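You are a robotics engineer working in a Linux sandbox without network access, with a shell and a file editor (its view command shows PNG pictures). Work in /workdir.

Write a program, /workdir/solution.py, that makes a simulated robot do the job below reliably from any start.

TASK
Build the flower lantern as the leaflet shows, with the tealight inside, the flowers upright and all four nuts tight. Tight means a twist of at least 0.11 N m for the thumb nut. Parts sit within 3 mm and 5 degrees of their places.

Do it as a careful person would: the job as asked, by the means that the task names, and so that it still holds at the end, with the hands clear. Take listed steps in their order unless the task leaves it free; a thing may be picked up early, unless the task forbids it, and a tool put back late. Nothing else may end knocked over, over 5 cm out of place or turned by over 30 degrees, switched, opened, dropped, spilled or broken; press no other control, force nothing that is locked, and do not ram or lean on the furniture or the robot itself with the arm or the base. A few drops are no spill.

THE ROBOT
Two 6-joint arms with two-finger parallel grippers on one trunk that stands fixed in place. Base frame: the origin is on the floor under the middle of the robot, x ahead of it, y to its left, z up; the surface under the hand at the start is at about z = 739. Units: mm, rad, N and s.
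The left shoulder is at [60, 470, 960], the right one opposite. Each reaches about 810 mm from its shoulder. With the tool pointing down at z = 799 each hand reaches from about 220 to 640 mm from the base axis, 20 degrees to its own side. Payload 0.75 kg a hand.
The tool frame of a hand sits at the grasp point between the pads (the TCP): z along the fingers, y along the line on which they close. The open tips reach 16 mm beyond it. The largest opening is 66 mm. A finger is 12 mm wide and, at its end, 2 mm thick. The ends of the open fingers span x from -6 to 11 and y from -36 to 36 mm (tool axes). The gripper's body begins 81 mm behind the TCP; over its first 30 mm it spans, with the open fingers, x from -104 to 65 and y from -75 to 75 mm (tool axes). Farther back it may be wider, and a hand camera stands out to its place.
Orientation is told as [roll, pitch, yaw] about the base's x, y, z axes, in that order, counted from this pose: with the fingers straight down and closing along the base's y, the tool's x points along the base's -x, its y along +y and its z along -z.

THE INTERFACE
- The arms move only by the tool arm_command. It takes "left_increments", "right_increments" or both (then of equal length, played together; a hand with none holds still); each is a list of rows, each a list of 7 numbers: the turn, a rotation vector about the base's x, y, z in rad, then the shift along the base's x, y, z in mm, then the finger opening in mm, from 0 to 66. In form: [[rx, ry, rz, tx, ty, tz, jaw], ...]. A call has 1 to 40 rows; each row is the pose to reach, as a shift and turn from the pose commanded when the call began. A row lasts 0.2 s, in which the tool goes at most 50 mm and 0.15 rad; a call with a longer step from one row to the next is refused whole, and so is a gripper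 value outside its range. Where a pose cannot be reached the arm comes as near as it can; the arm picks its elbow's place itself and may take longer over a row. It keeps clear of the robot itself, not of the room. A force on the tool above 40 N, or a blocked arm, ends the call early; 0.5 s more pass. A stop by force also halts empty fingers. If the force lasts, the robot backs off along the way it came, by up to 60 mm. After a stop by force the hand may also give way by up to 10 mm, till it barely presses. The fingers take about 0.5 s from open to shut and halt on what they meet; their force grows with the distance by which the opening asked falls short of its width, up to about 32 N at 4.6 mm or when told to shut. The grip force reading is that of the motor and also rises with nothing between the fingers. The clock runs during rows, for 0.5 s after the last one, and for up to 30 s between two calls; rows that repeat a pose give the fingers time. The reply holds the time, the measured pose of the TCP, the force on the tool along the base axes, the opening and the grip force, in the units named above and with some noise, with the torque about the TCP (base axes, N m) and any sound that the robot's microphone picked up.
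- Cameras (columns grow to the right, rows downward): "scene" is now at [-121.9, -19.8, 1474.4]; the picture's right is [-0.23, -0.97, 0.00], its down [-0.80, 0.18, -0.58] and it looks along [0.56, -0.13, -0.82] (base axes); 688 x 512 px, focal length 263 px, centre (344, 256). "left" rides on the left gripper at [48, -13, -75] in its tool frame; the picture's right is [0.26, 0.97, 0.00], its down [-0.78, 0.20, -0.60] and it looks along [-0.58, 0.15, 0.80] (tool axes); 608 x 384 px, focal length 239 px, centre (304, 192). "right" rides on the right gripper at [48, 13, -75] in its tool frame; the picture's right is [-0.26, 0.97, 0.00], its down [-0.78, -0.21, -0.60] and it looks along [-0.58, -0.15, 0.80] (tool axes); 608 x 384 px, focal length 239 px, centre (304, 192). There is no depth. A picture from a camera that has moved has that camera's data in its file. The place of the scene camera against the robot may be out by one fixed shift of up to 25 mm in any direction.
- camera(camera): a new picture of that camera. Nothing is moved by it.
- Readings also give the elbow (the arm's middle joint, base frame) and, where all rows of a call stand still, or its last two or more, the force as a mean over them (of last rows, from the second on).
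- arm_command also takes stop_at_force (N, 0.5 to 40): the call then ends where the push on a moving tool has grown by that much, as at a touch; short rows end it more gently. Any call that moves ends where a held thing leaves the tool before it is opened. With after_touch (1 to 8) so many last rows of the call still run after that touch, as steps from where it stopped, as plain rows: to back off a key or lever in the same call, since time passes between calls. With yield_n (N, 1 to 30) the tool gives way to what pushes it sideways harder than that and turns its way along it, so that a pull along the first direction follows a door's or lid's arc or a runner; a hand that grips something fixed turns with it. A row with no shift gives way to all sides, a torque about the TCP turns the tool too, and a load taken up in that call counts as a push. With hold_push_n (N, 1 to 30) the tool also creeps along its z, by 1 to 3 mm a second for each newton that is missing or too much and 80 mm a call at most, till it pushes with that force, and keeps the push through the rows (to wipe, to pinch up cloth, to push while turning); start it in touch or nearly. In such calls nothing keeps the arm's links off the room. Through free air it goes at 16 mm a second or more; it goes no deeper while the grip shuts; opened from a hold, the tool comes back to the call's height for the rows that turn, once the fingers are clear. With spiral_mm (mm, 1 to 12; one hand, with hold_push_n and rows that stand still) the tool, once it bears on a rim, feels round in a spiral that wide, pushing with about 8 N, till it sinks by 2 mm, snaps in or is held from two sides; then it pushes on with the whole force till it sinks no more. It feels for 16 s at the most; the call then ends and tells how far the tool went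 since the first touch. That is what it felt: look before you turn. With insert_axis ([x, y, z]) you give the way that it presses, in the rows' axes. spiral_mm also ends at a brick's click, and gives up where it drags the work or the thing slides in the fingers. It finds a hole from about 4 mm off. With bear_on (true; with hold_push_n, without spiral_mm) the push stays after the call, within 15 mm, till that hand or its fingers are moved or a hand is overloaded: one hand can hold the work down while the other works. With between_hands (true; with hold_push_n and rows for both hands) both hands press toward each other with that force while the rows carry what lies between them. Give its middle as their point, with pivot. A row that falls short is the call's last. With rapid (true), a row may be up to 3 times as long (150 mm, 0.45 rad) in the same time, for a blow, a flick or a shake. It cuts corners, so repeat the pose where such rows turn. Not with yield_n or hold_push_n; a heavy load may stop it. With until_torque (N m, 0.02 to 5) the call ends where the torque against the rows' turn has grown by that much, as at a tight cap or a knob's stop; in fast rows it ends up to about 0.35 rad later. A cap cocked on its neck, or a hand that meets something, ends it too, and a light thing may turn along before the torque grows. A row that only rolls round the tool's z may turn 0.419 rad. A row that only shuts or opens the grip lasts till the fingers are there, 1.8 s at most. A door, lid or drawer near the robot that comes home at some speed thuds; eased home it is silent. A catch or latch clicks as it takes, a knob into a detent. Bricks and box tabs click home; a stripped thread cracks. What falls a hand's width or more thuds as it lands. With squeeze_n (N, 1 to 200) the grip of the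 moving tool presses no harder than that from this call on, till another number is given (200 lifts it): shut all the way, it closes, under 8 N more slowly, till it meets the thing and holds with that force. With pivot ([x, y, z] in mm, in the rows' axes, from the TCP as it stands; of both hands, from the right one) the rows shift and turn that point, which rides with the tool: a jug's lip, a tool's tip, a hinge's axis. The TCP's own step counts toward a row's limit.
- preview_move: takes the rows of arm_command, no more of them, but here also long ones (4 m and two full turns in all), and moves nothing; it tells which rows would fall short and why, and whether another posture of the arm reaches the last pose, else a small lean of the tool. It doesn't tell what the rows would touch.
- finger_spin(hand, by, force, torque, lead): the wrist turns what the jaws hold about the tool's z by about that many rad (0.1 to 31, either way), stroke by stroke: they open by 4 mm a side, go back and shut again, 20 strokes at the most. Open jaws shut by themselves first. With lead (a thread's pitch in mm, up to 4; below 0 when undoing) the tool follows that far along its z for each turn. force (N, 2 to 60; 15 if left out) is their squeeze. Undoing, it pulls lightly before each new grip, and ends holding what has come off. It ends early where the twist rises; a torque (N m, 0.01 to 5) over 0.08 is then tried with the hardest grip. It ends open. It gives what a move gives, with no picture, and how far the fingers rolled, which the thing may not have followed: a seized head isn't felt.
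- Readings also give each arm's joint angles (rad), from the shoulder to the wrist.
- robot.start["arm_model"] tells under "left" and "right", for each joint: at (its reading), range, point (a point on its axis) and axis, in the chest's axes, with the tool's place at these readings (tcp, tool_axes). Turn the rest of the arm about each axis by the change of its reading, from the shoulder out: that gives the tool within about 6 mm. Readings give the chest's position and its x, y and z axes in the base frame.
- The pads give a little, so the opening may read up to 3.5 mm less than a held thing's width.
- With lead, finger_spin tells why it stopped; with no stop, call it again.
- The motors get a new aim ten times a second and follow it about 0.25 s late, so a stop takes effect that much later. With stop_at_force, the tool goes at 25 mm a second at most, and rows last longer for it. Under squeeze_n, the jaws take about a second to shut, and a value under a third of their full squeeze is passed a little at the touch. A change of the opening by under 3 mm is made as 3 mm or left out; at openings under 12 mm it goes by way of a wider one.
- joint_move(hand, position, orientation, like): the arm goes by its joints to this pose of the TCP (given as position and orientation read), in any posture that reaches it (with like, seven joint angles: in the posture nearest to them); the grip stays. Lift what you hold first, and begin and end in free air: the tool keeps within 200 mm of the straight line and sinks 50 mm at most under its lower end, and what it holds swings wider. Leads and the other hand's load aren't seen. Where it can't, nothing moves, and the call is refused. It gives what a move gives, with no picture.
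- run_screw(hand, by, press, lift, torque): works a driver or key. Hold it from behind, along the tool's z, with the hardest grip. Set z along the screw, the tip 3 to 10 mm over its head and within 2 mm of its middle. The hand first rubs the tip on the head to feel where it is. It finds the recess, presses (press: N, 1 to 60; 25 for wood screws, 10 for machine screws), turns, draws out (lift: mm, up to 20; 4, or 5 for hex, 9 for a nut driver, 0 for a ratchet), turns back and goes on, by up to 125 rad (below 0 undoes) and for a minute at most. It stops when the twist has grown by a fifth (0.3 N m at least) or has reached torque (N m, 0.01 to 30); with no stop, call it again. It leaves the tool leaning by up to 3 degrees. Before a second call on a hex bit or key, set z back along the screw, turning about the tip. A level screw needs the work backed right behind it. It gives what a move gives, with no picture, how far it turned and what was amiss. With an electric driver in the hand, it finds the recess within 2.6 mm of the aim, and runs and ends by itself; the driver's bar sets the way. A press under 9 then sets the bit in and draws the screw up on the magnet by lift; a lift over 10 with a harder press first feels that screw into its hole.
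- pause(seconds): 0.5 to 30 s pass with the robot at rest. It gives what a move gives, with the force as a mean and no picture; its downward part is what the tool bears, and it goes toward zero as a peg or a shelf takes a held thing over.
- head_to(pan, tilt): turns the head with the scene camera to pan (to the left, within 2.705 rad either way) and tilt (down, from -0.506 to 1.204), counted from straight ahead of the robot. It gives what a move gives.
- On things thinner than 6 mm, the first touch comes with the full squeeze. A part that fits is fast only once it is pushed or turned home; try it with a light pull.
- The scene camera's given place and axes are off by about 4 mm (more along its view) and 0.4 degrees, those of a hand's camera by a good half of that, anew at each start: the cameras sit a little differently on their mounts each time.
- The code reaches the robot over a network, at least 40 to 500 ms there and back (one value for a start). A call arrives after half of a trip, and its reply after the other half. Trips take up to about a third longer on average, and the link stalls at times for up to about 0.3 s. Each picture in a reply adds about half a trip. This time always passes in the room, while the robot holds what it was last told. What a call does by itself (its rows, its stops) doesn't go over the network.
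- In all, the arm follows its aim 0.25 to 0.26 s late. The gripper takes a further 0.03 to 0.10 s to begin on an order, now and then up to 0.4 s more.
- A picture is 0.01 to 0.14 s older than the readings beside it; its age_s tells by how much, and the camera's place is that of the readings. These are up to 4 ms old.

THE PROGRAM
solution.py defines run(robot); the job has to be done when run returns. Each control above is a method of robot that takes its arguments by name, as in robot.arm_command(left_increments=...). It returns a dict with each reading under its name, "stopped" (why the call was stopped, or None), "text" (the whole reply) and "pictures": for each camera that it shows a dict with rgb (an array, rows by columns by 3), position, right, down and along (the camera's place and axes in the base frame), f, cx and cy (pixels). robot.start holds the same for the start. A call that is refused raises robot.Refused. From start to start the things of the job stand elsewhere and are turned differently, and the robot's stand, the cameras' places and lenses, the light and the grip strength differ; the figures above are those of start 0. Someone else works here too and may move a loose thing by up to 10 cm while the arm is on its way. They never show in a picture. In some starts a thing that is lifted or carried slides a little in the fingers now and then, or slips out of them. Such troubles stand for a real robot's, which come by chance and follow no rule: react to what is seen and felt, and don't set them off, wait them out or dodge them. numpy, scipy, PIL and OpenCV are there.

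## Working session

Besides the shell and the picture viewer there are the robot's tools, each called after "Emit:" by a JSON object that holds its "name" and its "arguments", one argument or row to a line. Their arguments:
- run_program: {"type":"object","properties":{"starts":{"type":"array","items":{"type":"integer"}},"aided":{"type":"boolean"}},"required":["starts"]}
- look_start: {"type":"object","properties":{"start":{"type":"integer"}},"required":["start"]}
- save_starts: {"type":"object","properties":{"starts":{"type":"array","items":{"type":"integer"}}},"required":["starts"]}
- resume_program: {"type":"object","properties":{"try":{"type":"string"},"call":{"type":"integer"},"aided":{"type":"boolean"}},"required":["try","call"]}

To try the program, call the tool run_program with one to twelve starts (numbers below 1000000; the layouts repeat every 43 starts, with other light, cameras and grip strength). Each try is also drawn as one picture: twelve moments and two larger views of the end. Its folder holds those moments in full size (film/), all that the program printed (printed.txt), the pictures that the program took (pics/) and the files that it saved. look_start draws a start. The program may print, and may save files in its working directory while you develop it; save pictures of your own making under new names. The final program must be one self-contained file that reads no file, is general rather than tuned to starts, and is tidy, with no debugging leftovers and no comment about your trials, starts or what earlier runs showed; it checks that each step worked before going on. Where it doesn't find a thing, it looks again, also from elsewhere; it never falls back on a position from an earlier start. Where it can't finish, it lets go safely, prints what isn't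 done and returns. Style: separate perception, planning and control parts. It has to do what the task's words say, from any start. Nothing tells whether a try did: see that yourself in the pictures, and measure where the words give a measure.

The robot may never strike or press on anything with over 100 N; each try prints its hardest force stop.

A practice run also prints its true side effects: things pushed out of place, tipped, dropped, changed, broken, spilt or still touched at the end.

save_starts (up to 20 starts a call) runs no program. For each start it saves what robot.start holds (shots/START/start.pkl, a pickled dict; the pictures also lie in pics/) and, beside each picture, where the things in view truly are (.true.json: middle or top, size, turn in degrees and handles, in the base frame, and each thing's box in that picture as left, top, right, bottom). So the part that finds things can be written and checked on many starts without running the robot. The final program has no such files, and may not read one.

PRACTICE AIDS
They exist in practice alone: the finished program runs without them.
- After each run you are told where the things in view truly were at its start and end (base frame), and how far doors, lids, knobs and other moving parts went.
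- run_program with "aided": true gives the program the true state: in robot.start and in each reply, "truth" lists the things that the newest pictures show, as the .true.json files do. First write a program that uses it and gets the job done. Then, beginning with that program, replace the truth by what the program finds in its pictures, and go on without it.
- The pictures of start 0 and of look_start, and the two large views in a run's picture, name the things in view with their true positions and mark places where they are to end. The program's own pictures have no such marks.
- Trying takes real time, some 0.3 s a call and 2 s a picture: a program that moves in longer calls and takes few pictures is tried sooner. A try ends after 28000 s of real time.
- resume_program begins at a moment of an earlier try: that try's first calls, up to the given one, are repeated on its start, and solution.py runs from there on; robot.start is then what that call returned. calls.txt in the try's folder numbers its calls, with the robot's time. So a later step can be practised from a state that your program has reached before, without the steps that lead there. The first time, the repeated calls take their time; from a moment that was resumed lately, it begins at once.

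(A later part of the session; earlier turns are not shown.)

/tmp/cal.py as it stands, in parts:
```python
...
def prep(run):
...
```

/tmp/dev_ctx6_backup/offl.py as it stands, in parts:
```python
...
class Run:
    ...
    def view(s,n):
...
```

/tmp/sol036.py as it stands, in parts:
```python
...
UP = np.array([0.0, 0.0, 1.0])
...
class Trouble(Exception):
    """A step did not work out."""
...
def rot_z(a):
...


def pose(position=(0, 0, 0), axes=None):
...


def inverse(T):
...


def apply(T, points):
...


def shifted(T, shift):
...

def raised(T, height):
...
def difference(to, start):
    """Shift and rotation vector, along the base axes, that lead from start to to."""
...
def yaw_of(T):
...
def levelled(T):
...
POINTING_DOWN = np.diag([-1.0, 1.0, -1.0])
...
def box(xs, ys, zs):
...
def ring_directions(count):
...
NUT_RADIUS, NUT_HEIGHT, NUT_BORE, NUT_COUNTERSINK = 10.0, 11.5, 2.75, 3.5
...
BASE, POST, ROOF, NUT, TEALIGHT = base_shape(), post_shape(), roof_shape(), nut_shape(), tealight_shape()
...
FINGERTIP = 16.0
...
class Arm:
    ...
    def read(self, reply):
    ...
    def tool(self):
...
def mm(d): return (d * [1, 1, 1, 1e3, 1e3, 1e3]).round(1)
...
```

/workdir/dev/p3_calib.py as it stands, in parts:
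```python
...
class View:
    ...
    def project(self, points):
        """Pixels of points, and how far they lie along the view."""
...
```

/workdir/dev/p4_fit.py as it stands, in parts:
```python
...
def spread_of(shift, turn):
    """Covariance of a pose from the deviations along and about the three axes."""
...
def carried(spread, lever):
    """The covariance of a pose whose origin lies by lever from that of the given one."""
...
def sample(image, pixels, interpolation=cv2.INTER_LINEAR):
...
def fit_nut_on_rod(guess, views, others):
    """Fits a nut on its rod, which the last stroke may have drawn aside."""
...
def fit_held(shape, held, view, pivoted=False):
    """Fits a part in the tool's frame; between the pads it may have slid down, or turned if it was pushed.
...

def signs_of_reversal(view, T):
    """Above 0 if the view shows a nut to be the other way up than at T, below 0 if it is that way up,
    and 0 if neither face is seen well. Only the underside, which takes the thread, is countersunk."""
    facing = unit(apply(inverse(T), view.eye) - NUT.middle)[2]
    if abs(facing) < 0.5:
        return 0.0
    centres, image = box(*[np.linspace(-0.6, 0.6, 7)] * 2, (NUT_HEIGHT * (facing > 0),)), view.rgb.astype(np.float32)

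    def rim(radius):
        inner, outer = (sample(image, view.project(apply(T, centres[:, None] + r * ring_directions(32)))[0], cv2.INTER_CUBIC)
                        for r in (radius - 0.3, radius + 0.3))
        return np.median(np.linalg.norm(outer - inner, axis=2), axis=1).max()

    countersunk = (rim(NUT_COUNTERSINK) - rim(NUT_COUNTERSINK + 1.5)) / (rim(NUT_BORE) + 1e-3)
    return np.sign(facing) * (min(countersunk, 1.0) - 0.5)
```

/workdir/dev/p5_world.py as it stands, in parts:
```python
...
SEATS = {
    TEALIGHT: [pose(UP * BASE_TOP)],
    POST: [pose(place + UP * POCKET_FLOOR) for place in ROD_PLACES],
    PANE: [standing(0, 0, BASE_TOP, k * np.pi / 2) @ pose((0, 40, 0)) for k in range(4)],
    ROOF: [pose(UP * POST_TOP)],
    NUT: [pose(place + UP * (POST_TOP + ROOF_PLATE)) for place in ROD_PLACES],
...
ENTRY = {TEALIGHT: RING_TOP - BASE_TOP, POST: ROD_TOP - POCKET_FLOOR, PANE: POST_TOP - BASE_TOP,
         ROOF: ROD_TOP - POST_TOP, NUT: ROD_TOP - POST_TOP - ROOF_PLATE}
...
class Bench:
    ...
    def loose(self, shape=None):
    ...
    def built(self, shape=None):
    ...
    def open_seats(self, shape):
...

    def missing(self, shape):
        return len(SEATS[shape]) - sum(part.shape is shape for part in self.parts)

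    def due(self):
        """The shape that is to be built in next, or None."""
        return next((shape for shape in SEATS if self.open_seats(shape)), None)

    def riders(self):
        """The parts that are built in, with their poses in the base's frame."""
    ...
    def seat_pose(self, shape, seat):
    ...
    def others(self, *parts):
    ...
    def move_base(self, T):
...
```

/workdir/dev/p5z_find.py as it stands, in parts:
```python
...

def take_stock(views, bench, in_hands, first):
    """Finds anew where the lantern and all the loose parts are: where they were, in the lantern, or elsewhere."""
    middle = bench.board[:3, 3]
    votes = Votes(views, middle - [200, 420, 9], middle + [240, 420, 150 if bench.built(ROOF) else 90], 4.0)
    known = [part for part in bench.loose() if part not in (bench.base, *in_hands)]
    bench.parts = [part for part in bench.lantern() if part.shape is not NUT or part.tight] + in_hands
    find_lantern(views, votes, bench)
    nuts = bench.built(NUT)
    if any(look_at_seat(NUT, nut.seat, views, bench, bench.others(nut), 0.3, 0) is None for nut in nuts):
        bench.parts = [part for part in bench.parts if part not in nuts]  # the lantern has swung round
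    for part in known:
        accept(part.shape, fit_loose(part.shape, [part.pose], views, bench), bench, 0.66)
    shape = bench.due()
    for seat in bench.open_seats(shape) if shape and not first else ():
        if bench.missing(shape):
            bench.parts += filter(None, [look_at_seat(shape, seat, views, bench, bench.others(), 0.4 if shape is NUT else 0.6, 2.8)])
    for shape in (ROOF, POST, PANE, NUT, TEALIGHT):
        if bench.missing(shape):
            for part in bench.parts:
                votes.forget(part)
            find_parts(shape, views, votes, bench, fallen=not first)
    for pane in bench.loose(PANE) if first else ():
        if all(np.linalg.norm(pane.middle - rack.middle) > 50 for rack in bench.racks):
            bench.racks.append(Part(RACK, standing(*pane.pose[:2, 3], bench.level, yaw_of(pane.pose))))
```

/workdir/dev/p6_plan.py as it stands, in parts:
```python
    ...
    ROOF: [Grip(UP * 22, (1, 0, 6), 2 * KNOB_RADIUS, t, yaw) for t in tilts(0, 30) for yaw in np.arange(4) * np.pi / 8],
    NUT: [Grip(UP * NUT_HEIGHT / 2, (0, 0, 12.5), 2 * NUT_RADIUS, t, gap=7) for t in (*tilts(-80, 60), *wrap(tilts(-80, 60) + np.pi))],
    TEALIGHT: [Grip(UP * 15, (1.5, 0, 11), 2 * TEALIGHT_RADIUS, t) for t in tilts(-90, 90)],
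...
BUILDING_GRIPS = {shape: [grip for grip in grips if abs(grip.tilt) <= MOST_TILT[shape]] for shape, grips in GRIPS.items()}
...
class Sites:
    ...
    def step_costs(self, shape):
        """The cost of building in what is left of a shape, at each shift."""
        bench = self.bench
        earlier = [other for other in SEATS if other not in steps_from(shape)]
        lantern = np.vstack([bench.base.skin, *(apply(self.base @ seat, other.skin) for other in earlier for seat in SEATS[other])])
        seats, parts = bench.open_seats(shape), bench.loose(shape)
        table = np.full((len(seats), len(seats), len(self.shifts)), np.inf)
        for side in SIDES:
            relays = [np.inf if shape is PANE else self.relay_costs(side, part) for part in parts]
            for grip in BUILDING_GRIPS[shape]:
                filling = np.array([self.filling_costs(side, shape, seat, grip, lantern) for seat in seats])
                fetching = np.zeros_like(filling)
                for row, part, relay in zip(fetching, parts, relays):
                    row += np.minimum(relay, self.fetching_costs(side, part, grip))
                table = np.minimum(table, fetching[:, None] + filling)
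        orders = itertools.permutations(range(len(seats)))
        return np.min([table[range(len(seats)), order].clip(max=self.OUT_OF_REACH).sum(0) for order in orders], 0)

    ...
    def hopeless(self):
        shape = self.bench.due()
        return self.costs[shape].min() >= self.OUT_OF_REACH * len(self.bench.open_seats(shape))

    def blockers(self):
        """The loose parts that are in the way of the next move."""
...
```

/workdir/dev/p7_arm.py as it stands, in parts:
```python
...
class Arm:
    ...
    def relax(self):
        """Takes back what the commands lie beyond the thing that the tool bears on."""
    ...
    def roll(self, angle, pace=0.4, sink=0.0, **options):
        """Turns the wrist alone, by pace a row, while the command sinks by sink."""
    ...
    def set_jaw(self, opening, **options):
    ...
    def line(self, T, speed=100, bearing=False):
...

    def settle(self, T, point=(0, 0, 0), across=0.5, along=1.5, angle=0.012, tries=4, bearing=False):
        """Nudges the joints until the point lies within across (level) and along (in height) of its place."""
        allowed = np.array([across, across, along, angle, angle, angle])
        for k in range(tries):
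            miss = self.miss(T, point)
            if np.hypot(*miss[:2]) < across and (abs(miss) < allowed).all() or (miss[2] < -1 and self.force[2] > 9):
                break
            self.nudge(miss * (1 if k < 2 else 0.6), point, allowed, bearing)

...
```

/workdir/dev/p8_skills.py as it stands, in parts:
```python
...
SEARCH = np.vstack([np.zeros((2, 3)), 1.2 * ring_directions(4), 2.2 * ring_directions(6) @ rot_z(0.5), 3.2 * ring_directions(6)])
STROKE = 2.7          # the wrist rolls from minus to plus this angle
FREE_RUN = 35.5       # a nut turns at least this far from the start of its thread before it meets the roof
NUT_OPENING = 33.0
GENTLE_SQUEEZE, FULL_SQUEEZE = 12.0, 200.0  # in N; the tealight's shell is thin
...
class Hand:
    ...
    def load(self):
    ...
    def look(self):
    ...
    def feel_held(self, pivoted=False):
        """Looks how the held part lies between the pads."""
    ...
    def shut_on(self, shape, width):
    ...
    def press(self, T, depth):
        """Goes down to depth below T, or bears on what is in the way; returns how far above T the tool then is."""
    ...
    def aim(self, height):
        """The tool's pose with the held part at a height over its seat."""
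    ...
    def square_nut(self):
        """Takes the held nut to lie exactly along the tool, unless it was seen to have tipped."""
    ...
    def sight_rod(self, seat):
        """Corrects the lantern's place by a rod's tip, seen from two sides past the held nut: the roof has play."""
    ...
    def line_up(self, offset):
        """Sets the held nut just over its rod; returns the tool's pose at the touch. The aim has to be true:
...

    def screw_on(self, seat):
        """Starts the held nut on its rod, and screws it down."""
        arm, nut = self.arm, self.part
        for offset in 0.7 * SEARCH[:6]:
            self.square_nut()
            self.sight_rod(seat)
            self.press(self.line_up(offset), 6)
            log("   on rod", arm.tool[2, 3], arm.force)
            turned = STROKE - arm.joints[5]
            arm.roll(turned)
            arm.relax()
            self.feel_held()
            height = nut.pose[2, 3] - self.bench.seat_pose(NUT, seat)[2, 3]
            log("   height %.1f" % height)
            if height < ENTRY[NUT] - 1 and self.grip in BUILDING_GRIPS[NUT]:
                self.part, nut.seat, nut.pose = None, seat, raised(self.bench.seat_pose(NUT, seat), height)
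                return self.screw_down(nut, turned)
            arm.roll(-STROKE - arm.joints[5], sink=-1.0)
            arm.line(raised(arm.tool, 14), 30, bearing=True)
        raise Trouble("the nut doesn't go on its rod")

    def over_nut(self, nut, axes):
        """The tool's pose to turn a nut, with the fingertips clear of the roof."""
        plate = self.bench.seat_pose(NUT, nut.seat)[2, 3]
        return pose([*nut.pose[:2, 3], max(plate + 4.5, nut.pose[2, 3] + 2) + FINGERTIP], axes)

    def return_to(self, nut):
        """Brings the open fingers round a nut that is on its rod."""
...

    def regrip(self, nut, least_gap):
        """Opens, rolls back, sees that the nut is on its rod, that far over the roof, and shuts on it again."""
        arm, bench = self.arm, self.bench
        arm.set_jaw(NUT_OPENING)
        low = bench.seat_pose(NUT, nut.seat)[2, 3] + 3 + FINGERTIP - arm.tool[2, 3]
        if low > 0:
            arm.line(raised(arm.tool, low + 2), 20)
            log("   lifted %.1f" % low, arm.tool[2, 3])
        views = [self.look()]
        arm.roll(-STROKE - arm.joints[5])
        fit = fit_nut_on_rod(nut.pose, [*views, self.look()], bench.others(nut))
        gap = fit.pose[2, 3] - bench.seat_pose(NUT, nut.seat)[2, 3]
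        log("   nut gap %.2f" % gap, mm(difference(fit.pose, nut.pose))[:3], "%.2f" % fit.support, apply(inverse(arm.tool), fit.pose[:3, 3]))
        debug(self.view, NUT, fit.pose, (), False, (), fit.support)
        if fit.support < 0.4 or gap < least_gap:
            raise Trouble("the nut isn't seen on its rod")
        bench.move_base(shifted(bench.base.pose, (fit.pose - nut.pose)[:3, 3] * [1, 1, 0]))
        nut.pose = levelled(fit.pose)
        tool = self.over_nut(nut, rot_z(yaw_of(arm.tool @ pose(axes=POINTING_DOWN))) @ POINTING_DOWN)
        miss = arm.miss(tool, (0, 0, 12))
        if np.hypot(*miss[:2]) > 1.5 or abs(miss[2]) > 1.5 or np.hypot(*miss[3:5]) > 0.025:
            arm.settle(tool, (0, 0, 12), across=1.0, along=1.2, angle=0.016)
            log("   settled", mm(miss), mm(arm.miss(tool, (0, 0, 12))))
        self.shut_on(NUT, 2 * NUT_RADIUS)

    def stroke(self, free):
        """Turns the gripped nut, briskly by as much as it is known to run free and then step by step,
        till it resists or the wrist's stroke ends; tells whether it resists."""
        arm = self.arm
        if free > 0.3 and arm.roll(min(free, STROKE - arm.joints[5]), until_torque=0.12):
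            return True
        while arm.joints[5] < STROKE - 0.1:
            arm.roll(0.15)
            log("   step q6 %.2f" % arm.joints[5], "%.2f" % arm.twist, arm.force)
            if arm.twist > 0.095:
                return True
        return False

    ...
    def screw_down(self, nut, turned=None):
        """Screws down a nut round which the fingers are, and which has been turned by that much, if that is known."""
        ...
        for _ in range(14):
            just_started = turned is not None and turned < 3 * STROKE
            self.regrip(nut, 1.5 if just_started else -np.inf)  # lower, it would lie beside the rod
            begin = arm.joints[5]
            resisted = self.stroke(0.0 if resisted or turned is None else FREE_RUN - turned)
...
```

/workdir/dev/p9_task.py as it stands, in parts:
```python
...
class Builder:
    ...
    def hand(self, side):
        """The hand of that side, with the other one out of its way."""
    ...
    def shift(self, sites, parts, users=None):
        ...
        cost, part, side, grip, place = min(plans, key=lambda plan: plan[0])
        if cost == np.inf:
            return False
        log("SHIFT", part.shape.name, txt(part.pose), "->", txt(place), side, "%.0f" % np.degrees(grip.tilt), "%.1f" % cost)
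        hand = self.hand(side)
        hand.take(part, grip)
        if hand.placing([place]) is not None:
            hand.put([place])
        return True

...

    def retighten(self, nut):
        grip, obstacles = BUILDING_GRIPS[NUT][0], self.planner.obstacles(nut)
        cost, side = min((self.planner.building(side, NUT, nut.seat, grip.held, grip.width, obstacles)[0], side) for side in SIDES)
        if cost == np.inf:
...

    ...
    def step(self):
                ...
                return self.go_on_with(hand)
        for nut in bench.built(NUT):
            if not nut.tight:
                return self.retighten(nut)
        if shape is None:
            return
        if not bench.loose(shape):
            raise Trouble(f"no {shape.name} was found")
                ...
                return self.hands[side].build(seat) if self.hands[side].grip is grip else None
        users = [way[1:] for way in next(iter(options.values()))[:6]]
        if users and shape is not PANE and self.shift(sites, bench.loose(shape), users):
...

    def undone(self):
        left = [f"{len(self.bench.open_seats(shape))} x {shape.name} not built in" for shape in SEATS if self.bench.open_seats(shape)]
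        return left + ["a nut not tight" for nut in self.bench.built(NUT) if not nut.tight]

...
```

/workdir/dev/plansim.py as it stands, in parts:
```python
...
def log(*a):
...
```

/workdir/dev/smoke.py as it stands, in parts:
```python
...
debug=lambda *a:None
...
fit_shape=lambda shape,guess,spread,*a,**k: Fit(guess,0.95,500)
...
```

View /tmp/o.png

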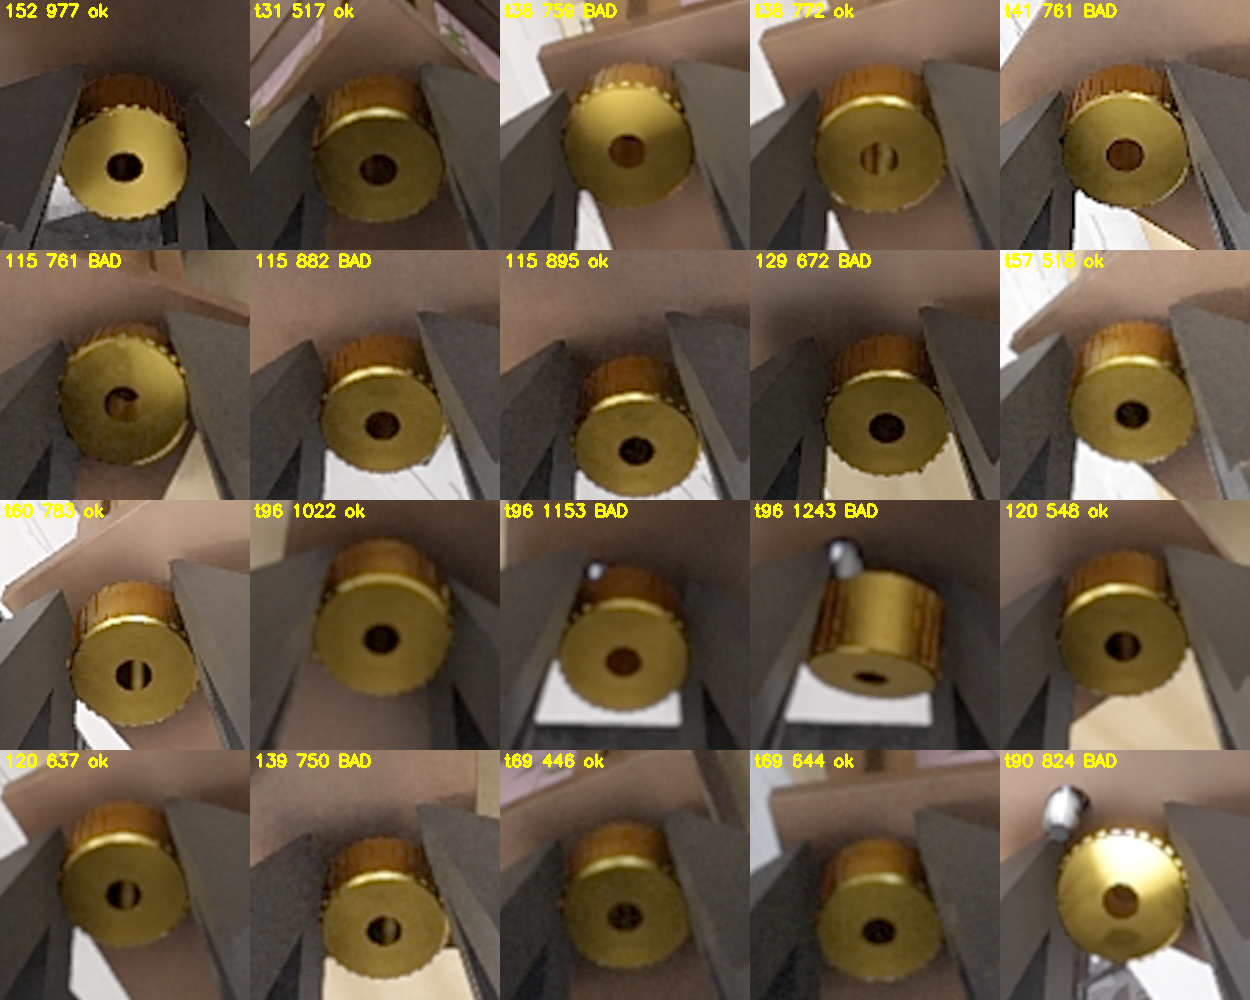

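```bash
cd /workdir; export OMP_NUM_THREADS=1 OPENBLAS_NUM_THREADS=1; cat > /tmp/verd3.py <<'E'
exec(open('/workdir/dev/offl.py').read())
rows=pickle.load(open('/tmp/verd.pkl','rb')); R=None
def bore(v,held):
    held=fit_held(NUT,held,v).pose
    px=v.project(apply(v.tool@held,np.vstack([r*ring_directions(16) for r in (0.6,1.1,1.5,1.9)])+UP*NUT_HEIGHT))[0]
    s=sample(v.rgb.astype(np.float32),px[None])[0]*v.balance
    px=v.project(apply(v.tool@held,np.vstack([r*ring_directions(32) for r in (5,7)])+UP*NUT_HEIGHT))[0]
    f=sample(v.rgb.astype(np.float32),px[None])[0]*v.balance
    return [*np.percentile(s[:,0],[15,30,50]),np.percentile(s[:,0]-s[:,1],30),np.percentile(f[:,0],25)]
for r in rows:
    if R is None or not R.dir.endswith(r['run']): R=Run(r['run'])
    held=pose(r['held'],POINTING_DOWN); m=max(n for n in R.cams if n<r['call'])
    r['bore']=[bore(R.view(r['tipcall']),held),bore(R.view(m),held),bore(R.view(r['call']),held)]
pickle.dump(rows,open('/tmp/verd.pkl','wb'))
G=np.array([r['bore'] for r in rows if r.get('tight')])
for k,name in enumerate(('sight','10 above','after')): print(name); print(np.percentile(G[:,k],[0,2,10,50,90,98,100],axis=0).T)
print('ratio to face'); print(np.percentile(G[:,2,:4]/G[:,2,4:],[0,50,90,98,100],axis=0).T)
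print('ratio to sight'); print(np.percentile(G[:,2,:4]/G[:,0,:4],[0,50,90,98,100],axis=0).T)
print('ratio to above'); print(np.percentile(G[:,2,:4]/G[:,1,:4],[0,50,90,98,100],axis=0).T)
for r in rows:
    b=np.array(r['bore'])
    if not r.get('tight') or b[2,1]/b[0,1]>0.6: print(r['run'],r['call'],r.get('tight'),b[2].round(),'face',b[2,:4]/b[2,4],'sight',b[2,:4]/b[0,:4],'above',b[2,:4]/b[1,:4])
E
time python3 /tmp/verd3.py
```

```text
sight
[[ 17.09  20.05  22.88  33.34  50.35  58.36  71.92]
 [ 18.4   22.17  24.83  37.12  54.59  63.68  73.65]
 [ 21.14  24.44  29.29  40.95  60.65  68.49  77.81]
 [ 12.94  14.53  17.02  22.47  29.38  33.78  36.28]
 [ 27.02  29.37  43.03  66.63  78.14  91.09 111.67]]
10 above
[[ 12.37  14.39  16.39  21.58  28.31  32.64  58.77]
 [ 13.5   16.07  17.56  23.04  29.88  34.46  61.27]
 [ 15.27  17.09  19.13  24.4   31.87  36.14  67.4 ]
 [ 10.94  11.41  12.64  15.85  19.59  21.09  35.84]
 [ 26.96  32.74  43.04  67.85  81.51  94.77 107.85]]
after
[[  0.09   1.19   2.12   4.43  12.01  24.46  68.9 ]
 [  1.24   1.94   3.42   6.48  17.63  31.52  70.69]
 [  1.91   3.14   4.25   9.53  28.97  46.5   72.2 ]
 [  0.04   1.22   1.95   4.26  10.48  14.85  20.78]
 [ 33.29  35.49  40.92  52.98  84.53  96.53 102.99]]
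ratio to face
[[0.   0.08 0.16 0.4  1.4 ]
 [0.02 0.12 0.25 0.51 1.44]
 [0.04 0.17 0.45 0.69 1.47]
 [0.   0.08 0.14 0.25 0.42]]
ratio to sight
[[0.   0.13 0.47 0.88 2.35]
 [0.03 0.16 0.61 1.07 2.14]
 [0.04 0.21 0.85 1.37 1.72]
 [0.   0.18 0.52 0.78 1.01]]
ratio to above
[[0.   0.21 0.57 1.16 4.43]
 [0.05 0.28 0.77 1.42 4.29]
 [0.07 0.35 1.22 1.83 4.07]
 [0.   0.26 0.66 0.97 1.81]]
036_start36 493 True [10. 18. 33. 10. 70.] face [0.14 0.26 0.47 0.14] sight [0.38 0.63 0.93 0.51] above [0.51 0.85 1.44 0.67]
036_start38 759 None [21. 21. 23. 14. 37.] face [0.56 0.58 0.62 0.38] sight [0.77 0.78 0.7  0.77] above [0.93 0.87 0.81 0.79]
036_start38 772 True [27. 36. 44. 15. 46.] face [0.59 0.78 0.97 0.32] sight [0.95 1.2  1.39 0.79] above [1.17 1.43 1.64 0.94]
036_start38 885 True [21. 23. 25. 13. 77.] face [0.27 0.3  0.33 0.16] sight [0.75 0.77 0.81 0.69] above [0.83 0.87 0.95 0.75]
036_start39 608 True [14. 19. 41. 12. 89.] face [0.15 0.21 0.46 0.14] sight [0.5  0.65 1.21 0.61] above [0.5  0.68 1.37 0.66]
036_start40 801 True [14. 17. 19. 10. 85.] face [0.16 0.2  0.22 0.12] sight [0.52 0.6  0.61 0.51] above [0.61 0.72 0.71 0.57]
036_start41 761 None [29. 30. 32. 18. 60.] face [0.48 0.5  0.52 0.31] sight [1.48 1.42 1.31 1.28] above [2.36 2.29 2.08 1.76]
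036_start41 777 True [10. 18. 24.  8. 71.] face [0.14 0.25 0.34 0.12] sight [0.48 0.79 0.97 0.58] above [0.52 0.81 1.04 0.57]
036_start42 569 True [15. 20. 34. 12. 94.] face [0.16 0.22 0.36 0.13] sight [0.57 0.66 0.96 0.62] above [0.71 0.86 1.27 0.77]
038_start115 761 None [27. 30. 33. 16. 33.] face [0.82 0.92 0.99 0.49] sight [0.44 0.47 0.48 0.5 ] above [1.07 1.13 1.09 0.87]
038_start115 882 None [ 6.  8. 11.  6. 57.] face [0.11 0.15 0.19 0.11] sight [0.14 0.17 0.19 0.22] above [0.19 0.24 0.29 0.28]
038_start129 672 None [ 3.  4.  4.  2. 51.] face [0.05 0.07 0.08 0.05] sight [0.08 0.09 0.09 0.1 ] above [0.11 0.13 0.15 0.12]
038_start141 659 True [ 9. 18. 30.  9. 75.] face [0.12 0.25 0.4  0.12] sight [0.38 0.75 1.07 0.51] above [0.61 1.15 1.69 0.77]
038_start37 867 True [12. 19. 35. 12. 86.] face [0.14 0.22 0.4  0.14] sight [0.6  0.86 1.35 0.76] above [0.76 1.13 1.96 0.89]
038_start57 623 True [29. 38. 50. 15. 64.] face [0.45 0.59 0.78 0.23] sight [0.8  1.   1.22 0.65] above [1.14 1.31 1.62 0.92]
038_start94 758 True [ 9. 27. 49. 12. 82.] face [0.11 0.33 0.6  0.15] sight [0.29 0.8  1.4  0.6 ] above [0.53 1.52 2.63 0.96]
038_start96 1153 None [15. 15. 16. 11. 60.] face [0.25 0.26 0.26 0.19] sight [0.61 0.61 0.57 0.66] above [1.   1.01 1.02 1.  ]
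038_start96 1243 None [45. 51. 59. 14. 60.] face [0.75 0.84 0.98 0.24] sight [0.9  0.92 0.99 1.01] above [0.89 0.91 0.99 1.02]
039_start139 478 None [23. 25. 27. 17. 44.] face [0.54 0.56 0.61 0.38] sight [0.42 0.42 0.43 0.55] above [1.07 1.   1.05 1.02]
039_start139 492 None [17. 19. 22. 13. 49.] face [0.35 0.39 0.46 0.26] sight [0.4  0.42 0.46 0.51] above [0.68 0.7  0.8  0.76]
039_start139 509 None [12. 14. 16. 11. 72.] face [0.17 0.2  0.22 0.15] sight [0.35 0.4  0.41 0.5 ] above [0.34 0.39 0.42 0.52]
039_start139 750 None [ 5.  7. 19.  6. 78.] face [0.06 0.1  0.24 0.07] sight [0.16 0.22 0.47 0.28] above [0.2  0.3  0.72 0.34]
039_start139 908 None [21. 22. 24. 16. 66.] face [0.32 0.34 0.37 0.24] sight [0.81 0.81 0.84 0.87] above [1.06 1.05 1.09 1.06]
039_start139 921 False [30. 31. 32. 19. 54.] face [0.56 0.58 0.59 0.35] sight [1.39 1.27 1.19 1.16] above [1.64 1.53 1.37 1.25]
039_start69 644 True [69. 71. 72. 21. 49.] face [1.4  1.44 1.47 0.42] sight [2.35 2.14 1.72 0.96] above [4.43 4.29 4.07 1.81]
039_start90 824 None [41. 44. 49. 21. 96.] face [0.43 0.46 0.51 0.22] sight [1.86 1.94 1.98 1.37] above [2.31 2.34 2.49 1.61]
039_start90 917 True [22. 26. 30. 16. 95.] face [0.23 0.27 0.32 0.17] sight [0.98 1.13 1.26 1.01] above [1.22 1.4  1.55 1.17]
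039_start92 580 True [10. 14. 22.  9. 86.] face [0.12 0.16 0.26 0.1 ] sight [0.47 0.62 0.76 0.53] above [0.47 0.62 0.93 0.55]
real	0m23.135s
user	0m20.123s
sys	0m3.211s
```

```bash
cd /workdir; export OMP_NUM_THREADS=1 OPENBLAS_NUM_THREADS=1; python3 - <<'E'
from dev.sub import sub
sub('p4_fit.py','''def signs_of_reversal(view, T):''','''def bore_brightness(view, T):
    """How bright the darkest spot in the bore of a nut at T is."""
    spots = box(*[np.linspace(-2.5, 2.5, 11)] * 2, (NUT_HEIGHT,))[:, None] + 0.6 * ring_directions(8)
    return sample(view.rgb[..., 0].astype(np.float32), view.project(apply(T, spots))[0]).mean(1).min() + 2


def signs_of_reversal(view, T):''')
E
cat > /tmp/verd4.py <<'E'
exec(open('/workdir/dev/offl.py').read())
rows=pickle.load(open('/tmp/verd.pkl','rb')); R=None; G=[]
for r in rows:
    if R is None or not R.dir.endswith(r['run']): R=Run(r['run'])
    held=pose(r['held'],POINTING_DOWN); m=max(n for n in R.cams if n<r['call']); a,b=R.view(m),R.view(r['call'])
    x=bore_brightness(b,b.tool@shifted(held,np.array(r['slid'][:3])))/bore_brightness(a,a.tool@held)
    if r.get('tight'): G.append(x)
    if not r.get('tight') or x>0.6 or r['res'][0]>2.8: print(r['run'],r['call'],r.get('tight'),'%.2f'%x,np.array(r['res'][:2]),r['h'])
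print(np.percentile(G,[50,75,90,95,98]))
exec(open('/tmp/cal.py').read())
for run,pairs in (('043_start319',((666,672),(1069,1074))),('043_start322',((462,470),(556,562)))):
    R,B,bench=prep(run)
    for p in pairs:
        v=[R.view(n,18) for n in p]; x=[bore_brightness(w,w.tool@fit_held(NUT,BUILDING_GRIPS[NUT][0].held,w).pose) for w in v]; print(run,p,x[1]/x[0])
E
python3 /tmp/verd4.py
```

```text
036_start153 620 True 0.70 [1.18 3.96] 3.4
036_start36 493 True 0.62 [0.77 4.18] 3.9
036_start38 759 None 0.80 [5.88 9.59] 8.9
036_start38 772 True 1.14 [0.54 6.44] 5.7
036_start38 885 True 0.83 [0.87 4.67] 5.7
036_start40 801 True 0.62 [0.53 5.72] 5.5
036_start41 761 None 1.84 [4.96 7.99] 7.7
036_start42 569 True 0.73 [2.15 4.31] 3.8
038_start115 761 None 0.35 [3.97 7.27] 7.2
038_start115 882 None 0.20 [1.55 6.76] 7.3
038_start129 672 None 0.21 [3.11 7.12] 7.7
038_start37 867 True 0.95 [0.32 3.57] 4.2
038_start57 623 True 1.43 [1.24 4.38] 4.0
038_start96 1022 True 0.19 [ 4.96 -0.13] 1.0
038_start96 1153 None 0.99 [4.92 5.77] 6.0
038_start96 1243 None 0.42 [9.61 2.08] 1.8
039_start101 529 True 0.69 [0.94 3.99] 4.2
039_start130 719 True 0.63 [0.54 4.36] 3.2
039_start139 478 None 1.07 [ 3.03 10.21] 8.8
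039_start139 492 None 0.67 [2.01 7.12] 7.1
039_start139 509 None 0.35 [4.45 8.47] 8.1
039_start139 750 None 0.24 [1.92 7.4 ] 8.0
039_start139 908 None 1.09 [8.19 7.  ] 7.1
039_start139 921 False 0.97 [ 7.49 -1.5 ] 0.8
039_start61 553 True 0.79 [1.68 4.8 ] 5.0
039_start69 644 True 3.66 [3.67 1.73] 0.9
039_start90 824 None 2.66 [14.42  2.2 ] 3.3
039_start90 917 True 1.10 [1.29 4.43] 4.0
[0.27 0.39 0.61 0.78 1.12]
043_start319 (666, 672) 1.622955
043_start319 (1069, 1074) 0.40814075
043_start322 (462, 470) 1.3706982
043_start322 (556, 562) 0.33317497
```

```bash
cd /workdir; export OMP_NUM_THREADS=1 OPENBLAS_NUM_THREADS=1; python3 - <<'E'
from dev.sub import sub
sub('p4_fit.py','np.linspace(-2.5, 2.5, 11)] * 2, (NUT_HEIGHT,))[:, None] + 0.6','np.linspace(-1.2, 1.2, 5)] * 2, (NUT_HEIGHT,))[:, None] + 0.6')
E
python3 /tmp/verd4.py | awk '$3!="True" || $4>0.6 || 1' | grep -v "True 0.[6-9]"
```

```text
036_start38 759 None 0.99 [5.88 9.59] 8.9
036_start38 772 True 1.30 [0.54 6.44] 5.7
036_start41 761 None 2.14 [4.96 7.99] 7.7
038_start115 761 None 0.76 [3.97 7.27] 7.2
038_start115 882 None 0.22 [1.55 6.76] 7.3
038_start129 672 None 0.20 [3.11 7.12] 7.7
038_start57 623 True 1.31 [1.24 4.38] 4.0
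038_start96 1022 True 0.19 [ 4.96 -0.13] 1.0
038_start96 1153 None 0.98 [4.92 5.77] 6.0
038_start96 1243 None 1.06 [9.61 2.08] 1.8
039_start139 478 None 1.10 [ 3.03 10.21] 8.8
039_start139 492 None 0.73 [2.01 7.12] 7.1
039_start139 509 None 0.36 [4.45 8.47] 8.1
039_start139 750 None 0.23 [1.92 7.4 ] 8.0
039_start139 908 None 1.09 [8.19 7.  ] 7.1
039_start139 921 False 1.16 [ 7.49 -1.5 ] 0.8
039_start69 644 True 3.98 [3.67 1.73] 0.9
039_start90 824 None 2.93 [14.42  2.2 ] 3.3
039_start90 917 True 1.22 [1.29 4.43] 4.0
[0.28 0.42 0.63 0.85 1.26]
043_start319 (666, 672) 1.5546716
043_start319 (1069, 1074) 0.41850364
043_start322 (462, 470) 1.5258975
043_start322 (556, 562) 0.35116267
```

```bash
cd /workdir; export OMP_NUM_THREADS=1 OPENBLAS_NUM_THREADS=1; python3 - <<'E'
import pickle,numpy as np
rows=pickle.load(open('/tmp/aim.pkl','rb')); g=np.array([r['gap'] for r in rows if r.get('tight')]); print('first gap',np.percentile(g,[5,25,50,75,95]))
from dev.sub import sub
sub('p5z_find.py','''def take_stock(''','''def nut_from_seat(nut, seat, view, bench):
    """How far beside its seat, and how far over it, a held nut is. The lantern is fitted in the same view,
    because the nut may have drawn it along or tipped it."""
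    base = bench.base.pose
    spread = carried(spread_of(2.0, [0.02, 0.02, 0.06]), base[:3, 3] - bench.seat_pose(NUT, seat)[:3, 3])
    fit = fit_shape(BASE, base, spread, [view], [nut], riders=bench.riders())
    off = apply(inverse(fit.pose @ SEATS[NUT][seat]), nut.pose[:3, 3])
    log("   from seat", off, "%.2f" % fit.support)
    return np.hypot(*off[:2]), off[2]


def take_stock(''')
sub('p5_world.py','''    def missing(self, shape):''','''    def slack_nuts(self):
        return [nut for nut in self.built(NUT) if not nut.tight]

    def unfinished(self, shape):
        """The seats of a shape that are open, or whose nut isn't tight."""
        return self.open_seats(shape) + [nut.seat for nut in self.slack_nuts() if shape is NUT]

    def missing(self, shape):''')
sub('p5_world.py','for shape in SEATS if self.open_seats(shape)), None)','for shape in SEATS if self.unfinished(shape)), None)')
sub('p6_plan.py','seats, parts = bench.open_seats(shape), bench.loose(shape)','seats, parts = bench.unfinished(shape), bench.loose(shape)')
sub('p6_plan.py','len(self.bench.open_seats(shape))\n\n    def blockers','len(self.bench.unfinished(shape))\n\n    def blockers')
sub('p6_plan.py','(0, 0, 12.5), 2 * NUT_RADIUS','(0.5, 0, 12.5), 2 * NUT_RADIUS')
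sub('p7_arm.py','''angle=0.012, tries=4, bearing=False):
        """Nudges the joints until the point lies within across (level) and along (in height) of its place."""''','''angle=0.012, tries=4, bearing=False, under=0.0):
        """Nudges the joints until the point lies within across (level) and along (in height) of its place,
        or of one up to under below that."""''')
sub('p7_arm.py','''            miss = self.miss(T, point)
            if np.hypot''','''            miss = self.miss(T, point)
            miss[2] -= np.clip(miss[2], 0, under)
            if np.hypot''')
sub('p8_skills.py','''NUT_OPENING = 33.0''','''FIRST_GAP = 4.8       # between a nut and the roof after the first stroke
NUT_OPENING = 33.0''')
s=open('dev/p8_skills.py').read()
a=s.index('    def screw_on(self, seat):'); b=s.index('    def over_nut(')
s=s[:a]+'''    def seems_on_rod(self, seat):
        beside, over = nut_from_seat(self.part, seat, self.view, self.bench)
        return beside < 2.8 and over < ENTRY[NUT] - 1.2

    def has_caught(self, seat, before):
        """Whether the thread has taken the held nut. The rod then darkens the bore, which had the brightness before;
        if neither that nor the nut's place tells, a light pull does."""
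        arm, start = self.arm, self.arm.tool
        self.feel_held()
        log("   height %.1f" % (self.part.pose[2, 3] - self.bench.seat_pose(NUT, seat)[2, 3]), "bore %.2f" % (bore_brightness(self.view, self.part.pose) / before))
        if self.grip not in BUILDING_GRIPS[NUT]:
            return False
        if bore_brightness(self.view, self.part.pose) < 0.55 * before or self.seems_on_rod(seat):
            return True
        arm.line(raised(start, 6), 20, bearing=True)
        self.feel_held()
        log("   pulled %.1f" % (arm.tool[2, 3] - start[2, 3]))
        if not self.seems_on_rod(seat):
            return False
        arm.line(start, 20, bearing=True)
        return True

    def screw_on(self, seat):
        """Starts the held nut on its rod, and screws it down."""
        arm, nut = self.arm, self.part
        for offset in 0.7 * SEARCH[:6]:
            self.square_nut()
            self.sight_rod(seat)
            touch = self.line_up(offset)
            brightness = bore_brightness(self.view, self.view.tool @ self.held)
            self.press(touch, 6)
            log("   on rod", arm.tool[2, 3] - touch[2, 3], arm.force)
            turned = STROKE - arm.joints[5]
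            arm.roll(turned)
            arm.relax()
            if self.has_caught(seat, brightness):
                self.part, nut.seat, nut.pose = None, seat, raised(self.bench.seat_pose(NUT, seat), FIRST_GAP)
                return self.screw_down(nut, turned)
            arm.roll(-STROKE - arm.joints[5], sink=-1.0)
            arm.line(raised(arm.tool, 14), 30, bearing=True)
        raise Trouble("the nut doesn't go on its rod")

'''+s[b:]
a=s.index('    def regrip(self'); b=s.index('    def stroke(')
s=s[:a]+'''    def regrip(self, nut, just_started):
        """Opens, rolls back, sees that the nut is on its rod, and shuts on it again. A nut that has just been started
        tells the roof's height. The hand is raised only where it has to be: it would go on rising in the stroke."""
        arm, bench = self.arm, self.bench
        arm.set_jaw(NUT_OPENING)
        low = bench.seat_pose(NUT, nut.seat)[2, 3] + 2.5 + FINGERTIP - arm.tool[2, 3]
        if low > 0:
            arm.line(raised(arm.tool, low + 2), 20)
            log("   lifted %.1f" % low, arm.tool[2, 3])
        views = [self.look()]
        arm.roll(-STROKE - arm.joints[5])
        fit = fit_nut_on_rod(nut.pose, [*views, self.look()], bench.others(nut))
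        gap = fit.pose[2, 3] - bench.seat_pose(NUT, nut.seat)[2, 3]
        log("   nut gap %.2f" % gap, mm(difference(fit.pose, nut.pose))[:3], "%.2f" % fit.support, apply(inverse(arm.tool), fit.pose[:3, 3]))
        debug(self.view, NUT, fit.pose, (), False, (), fit.support)
        if fit.support < 0.4 or just_started and gap < 1.0:  # so low, it lies beside the rod
            raise Trouble("the nut isn't seen on its rod")
        bench.move_base(shifted(bench.base.pose, [*(fit.pose - nut.pose)[:2, 3], 0.7 * (gap - FIRST_GAP) * just_started]))
        nut.pose = levelled(fit.pose)
        tool = self.over_nut(nut, rot_z(yaw_of(arm.tool @ pose(axes=POINTING_DOWN))) @ POINTING_DOWN)
        room = tool[2, 3] - FINGERTIP - bench.seat_pose(NUT, nut.seat)[2, 3] - 3
        miss = arm.miss(tool, (0, 0, 12))
        if np.hypot(*miss[:2]) > 1.5 or not -1.5 < miss[2] < room + 1.2 or np.hypot(*miss[3:5]) > 0.025:
            arm.settle(tool, (0, 0, 12), across=1.0, along=1.2, angle=0.016, tries=6, under=room)
            log("   settled", mm(miss), mm(arm.miss(tool, (0, 0, 12))))
        self.shut_on(NUT, 2 * NUT_RADIUS)

'''+s[b:]
open('dev/p8_skills.py','w').write(s)
sub('p8_skills.py','''            just_started = turned is not None and turned < 3 * STROKE
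            self.regrip(nut, 1.5 if just_started else -np.inf)  # lower, it would lie beside the rod
''','''            self.regrip(nut, turned is not None and turned < 3 * STROKE)
''')
sub('p9_task.py','''    def retighten(self, nut):
''','''    def retighten(self, nut):
        """Goes on with a nut that is on its rod; tells whether a hand reaches it."""
''')
sub('p9_task.py','''        if cost == np.inf:
            raise Trouble("a nut on its rod is out of reach")
        self.hand(side).return_to(nut)
        self.hands[side].screw_down(nut)
''','''        if cost == np.inf:
            return False
        self.drags = 0
        self.hand(side).return_to(nut)
        self.hands[side].screw_down(nut)
        return True
''')
sub('p9_task.py','''        for nut in bench.built(NUT):
            if not nut.tight:
                return self.retighten(nut)
        if shape is None:
            return
        if not bench.loose(shape):''','''        if shape is None or any(self.retighten(nut) for nut in bench.slack_nuts()):
            return
        if bench.open_seats(shape) and not bench.loose(shape):''')
sub('p9_task.py','next(iter(options.values()))[:6]]','next(iter(options.values()), [])[:6]]')
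sub('p9_task.py','''["a nut not tight" for nut in self.bench.built(NUT) if not nut.tight]''','''["a nut not tight" for _ in self.bench.slack_nuts()]''')
E
cat dev/plansim.py; cat dev/smoke.py
```

```text
first gap [4.126 4.66  5.14  5.58  6.68 ]
# offline: planning on true layouts with teleporting hands
exec(open('/workdir/dev/lib.py').read())
from tab import truth
NAMES={'lantern base':BASE,'battery tealight':TEALIGHT,'lantern roof':ROOF,'grooved post':POST,'flower pane':PANE,'thumb nut':NUT}
VERB='-v' in sys.argv
def log(*a):
    if VERB: print('   ',*a)
rng=np.random.default_rng(0)
class FakeArm:
    def __init__(s,r,side): s.side=side; s.kinematics=Kinematics((60,470*SIDES[side],960),np.eye(4))
Arm=FakeArm
class Hand:
    def __init__(s,arm,planner): s.side=arm.side; s.planner=planner; s.bench=planner.bench; s.part=None
    def park(s): pass
    def inspect(s,*a): pass
    def take(s,part,grip):
        t=s.planner.taking(s.side,part,grip,s.planner.obstacles(part))[1]; assert t is not None
        s.part,s.grip,s.held=part,grip,grip.held; s.tilt=np.degrees(np.arccos(-t[2,2]))
    def placing(s,places): return places[0]
    def put(s,places):
        tool=s.planner.putting(s.side,s.part.shape,places,s.held,s.grip.width,s.planner.obstacles(s.part))[1]; s.part.pose=tool@s.held
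        s.part.pose=shifted(at_rest(s.part,places[0][2,3]),np.r_[rng.normal(size=2)*1.5,0]); ACT.append(s.side[0]+':'+s.part.shape.name[:3]+'(%.0f,%.0f)'%(s.tilt,np.degrees(s.grip.tilt))); s.part=None
    def build(s,seat):
        p=s.part; p.seat=seat; p.pose=s.bench.seat_pose(p.shape,seat); p.tight=True; s.part=None
        ACT.append(p.shape.name[0].upper() if p.shape is not PANE else 'F')
        s.bench.move_base(moved(s.bench.base.pose,rng.normal(size=6)*np.array([1,1,0,0,0,0.01])*(3 if p.shape is NUT else 1)))
    def drag(s,grip,route):
        T=T0=s.bench.base.pose
        for st in np.diff(route,axis=0): T=trailing(T,grip,st)
        s.bench.move_base(moved(T,rng.normal(size=6)*[2,2,0,0,0,0.03])); ACT.append('%s:DRAG(%d,%d,%d)'%(s.side[0],*s.bench.base.pose[:2,3],np.degrees(wrap(yaw_of(T)-yaw_of(T0)))))
def layout(n):
    T=truth(n); B=Builder(None); bench=B.bench
    b=[t for t in T if 'board' in t['name']]
    c=b[0]['centre'] if b else [min(t['centre'][0] for t in T if 'post' in t['name'])-25,max(t['centre'][1] for t in T if 'post' in t['name'])-275]
    bench.board=standing(c[0],c[1],750.4)
    for t in T:
        sh=NAMES.get(t['name'])
        if sh is None: continue
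        R=rot_z(np.radians(t['yaw'])); tl=np.radians(t['tilt'])
        if not sh.turns and 0.1<tl<3: R=rot(tl*np.cross(UP,bench.outward(np.array(t['centre'])))) if tl<1.4 else rot_z(np.pi*('-f' in sys.argv))@R@rot_x(tl)
        if not sh.turns and tl>=3: R=rot_x(np.pi)
        P=pose(t['centre']-R@sh.middle,R)
        if sh.turns: P[2,3]=750.4
        if sh is BASE: bench.base.pose=P
        else: bench.parts.append(Part(sh,P))
        if sh is PANE: bench.racks.append(Part(RACK,P))
    if bench.missing(NUT): bench.parts.append(Part(NUT,standing(c[0]-100,c[1]-120,750.4) if n!=3 else standing(504,-323,750.4)))
    return B
MAPS=[]
def drawmap(b,text):
    im=np.full((300,480,3),255,np.uint8); f=lambda p:np.int32(np.c_[240-(p[:,1]-b.board[1,3])*0.6,150-(p[:,0]-b.board[0,3])*0.6])
    cv2.polylines(im,[f(apply(b.board,np.array([[150,320,0],[-150,320,0],[-150,-320,0],[150,-320,0]])))],True,(0,0,0))
    for p in b.parts+b.racks: cv2.fillConvexPoly(im,cv2.convexHull(f(p.skin)),{BASE:(0,80,160),ROOF:(0,160,0),NUT:(0,200,255),PANE:(255,0,255),TEALIGHT:(200,200,0)}.get(p.shape,(90,90,90)))
    for s in (1,-1): cv2.circle(im,tuple(map(int,f(np.array([[60,470*s,0]]))[0])),int(585*.6),(255,0,0))
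    cv2.putText(im,text,(4,16),0,0.6,(0,0,255),2); return im
if __name__=='__main__':
  for n in [int(a) for a in sys.argv[1:] if a.isdigit()] or range(43):
    B=layout(n); ACT=[]; t=time.time(); err=''; p0=B.bench.base.pose[:2,3].copy()
    try:
        for k in range(45):
            if not B.undone(): break
            B.step()
    except Trouble as e:
        err='!!!! '+str(e); P=B.planner
        for p in B.bench.loose():
            if p.shape.name in str(e):
                o=P.obstacles(p); ok=lambda o:[(s[0],round(np.degrees(g.tilt))) for s in SIDES for g in GRIPS[p.shape] if P.taking(s,p,g,o)[0]<np.inf]
                rough=[(s[0],round(np.degrees(g.tilt))) for s in SIDES for g in GRIPS[p.shape] if P.rough_costs(s,p.pose@symmetries(p.shape)@g.tool,[LIFT*UP],STAND_OFF).min()<np.inf]
                err+='\n      %s takes %d alone %d rough %s'%(txt(p.pose),len(ok(o)),len(ok(o[:1]+1000)),rough[:1]+rough[-1:])
        if '-m' in sys.argv: MAPS.append(drawmap(B.bench,str(n)))
    print(n,'(%d,%d) (%d,%d)'%(*B.bench.board[:2,3],*p0),' '.join(ACT).replace('P P P P','PPPP').replace('F F F F','FFFF'),err,'UNDONE' if B.undone() else '','%.0fs'%(time.time()-t),flush=True)
  if MAPS: mont(MAPS,'/tmp/map%s.png'%sys.argv[-1],4)
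# offline smoke test of the skills with an ideal kinematic robot and perfect fits
import sys; ARGS=sys.argv[1:]; sys.argv=['x']; __name__='m'
src=open('/workdir/dev/plansim.py').read()
exec(src[:src.index('class FakeArm')]); exec(src[src.index('def layout'):src.index('MAPS=')].replace('Builder(None)','Builder(ROBOT)'))
VERB='-v' in ARGS
debug=lambda *a:None
class Refused(Exception): pass
class Robot:
    Refused=Refused
    def __init__(s):
        s.start=pickle.load(open('/workdir/shots/0/start.pkl','rb')); s.rep=dict(s.start); s.t=0; s.n=0
        s.K={k:Kinematics((60,470*SIDES[k],960),np.eye(4)) for k in SIDES}
        s.order={k:pose(s.rep[k+'_position'],tool_axes(*s.rep[k+'_orientation'])) for k in SIDES}; s.q={k:s.K[k].solve(s.order[k]) for k in SIDES}; s.turn=0
    def go(s,k,T):
        c=s.K[k].solve(T); assert c is not None,'unreachable command'
        w=s.K[k].weight_arms(s.q[k]); half=Arm.FRICTION+Arm.LOAD_FRICTION*abs(w); mid=c+Arm.SAG*w
        assert abs(c-s.q[k]).max()<1.0 or s.n<3,(c,s.q[k])
        q=np.clip(s.q[k],mid-half,mid+half); s.turn+=max(0,q[5]-s.q[k][5])*(B.hands[k].arm.jaw==0 and getattr(B.hands[k],'part',0) in (None,) ); s.q[k]=q; P=s.K[k].forward(q)
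        s.rep[k+'_position']=P[:3,3].tolist(); s.rep[k+'_orientation']=Rotation.from_matrix(P[:3,:3]@POINTING_DOWN).as_euler('xyz').tolist()
        s.rep[k+'_torque']=[0,0,min(0.25,max(0,(s.turn-32)*2))]; s.rep['stopped']=None
    def joint_move(s,hand,position,orientation,like): s.order[hand]=pose(position,tool_axes(*orientation)); s.go(hand,s.order[hand]); return dict(s.rep)
    def arm_command(s,until_torque=None,squeeze_n=None,**kw):
        (name,rows),=kw.items(); k=name.split('_')[0]; assert 1<=len(rows)<=40; o=last=s.order[k]; s.n+=1; s.t+=0.2*len(rows)+0.75
        for r in rows:
            T=moved(o,np.r_[r[3:6],r[:3]]); d=difference(T,last); roll=np.linalg.norm(d[:3])<0.3 and np.linalg.norm(np.cross(d[3:],last[:3,2]))<1e-6
            assert np.linalg.norm(d[:3])<=50 and np.linalg.norm(d[3:])<=(0.419 if roll else 0.15),d
            last=T; s.go(k,T)
        s.order[k]=last; s.rep[k+'_grip_width']=rows[-1][6] or 17.0
        if rows[-1][6]>33.5: s.turn=0
        return dict(s.rep)
    def camera(s,camera):
        s.t+=0.4; p=dict(s.start['pictures'][camera]); K=B.hands[camera].arm.kinematics; C=K.forward(s.q[camera])@K.mount
        p.update(position=C[:3,3],right=C[:3,0],down=C[:3,1],along=C[:3,2]); return dict(pictures={camera:p})
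fit_shape=lambda shape,guess,spread,*a,**k: Fit(guess,0.95,500)
Hand.holds=lambda s,w: True; 
def signs_of_reversal(v,T):
    p=[h.part for h in B.hands.values() if h.part][0]
    if abs(unit(apply(inverse(T),v.eye)-NUT.middle)[2])<0.5: return 0.0
    return 1.0 if getattr(p,'wrong',False) else -1.0
_take,_put=Hand.take,Hand.put
def take(s,part,grip):
    t0=np.degrees(tilt_of(part.pose)); _take(s,part,grip)
    if s.grip is not grip: part.wrong=False
    if part.shape is NUT and '-n' in ARGS: print('  take',s.side,'tilt %.0f'%t0,'grip %.0f -> %.0f'%(np.degrees(grip.tilt),np.degrees(s.grip.tilt)),'lean %.0f'%np.degrees(np.arccos(-s.arm.tool[2,2])),part.pose[:2,3].round())
def put(s,places):
    p=s.part; _lg=s.let_go
    def lg(): s.carry(); s.info='released at %.0f lean %.0f'%(np.degrees(tilt_of(p.pose)),np.degrees(np.arccos(-s.arm.tool[2,2]))); _lg()
    s.let_go=lg; _put(s,places); del s.let_go
    if p.shape is NUT and '-n' in ARGS: print('  put',s.info,'-> %.0f'%np.degrees(tilt_of(p.pose)),p.pose[:3,3].round())
Hand.take,Hand.put=take,put
for n in [int(a) for a in ARGS if a.isdigit()]:
    ROBOT=Robot(); B=layout(n); B.look_round=lambda: None; t=time.time()
    for p in B.bench.loose(NUT): p.wrong=any(q['name']=='thumb nut' and q['tilt']>80 and np.linalg.norm(p.middle-q['centre'])<3 for q in truth(n))
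    log_trouble=lambda: __import__('traceback').print_exc()
    B.work((Trouble,)); B.finish((Trouble,)); print(n,B.undone(),'calls',ROBOT.n,'sim %.0f'%ROBOT.t,'%.0fs'%(time.time()-t),flush=True)
```

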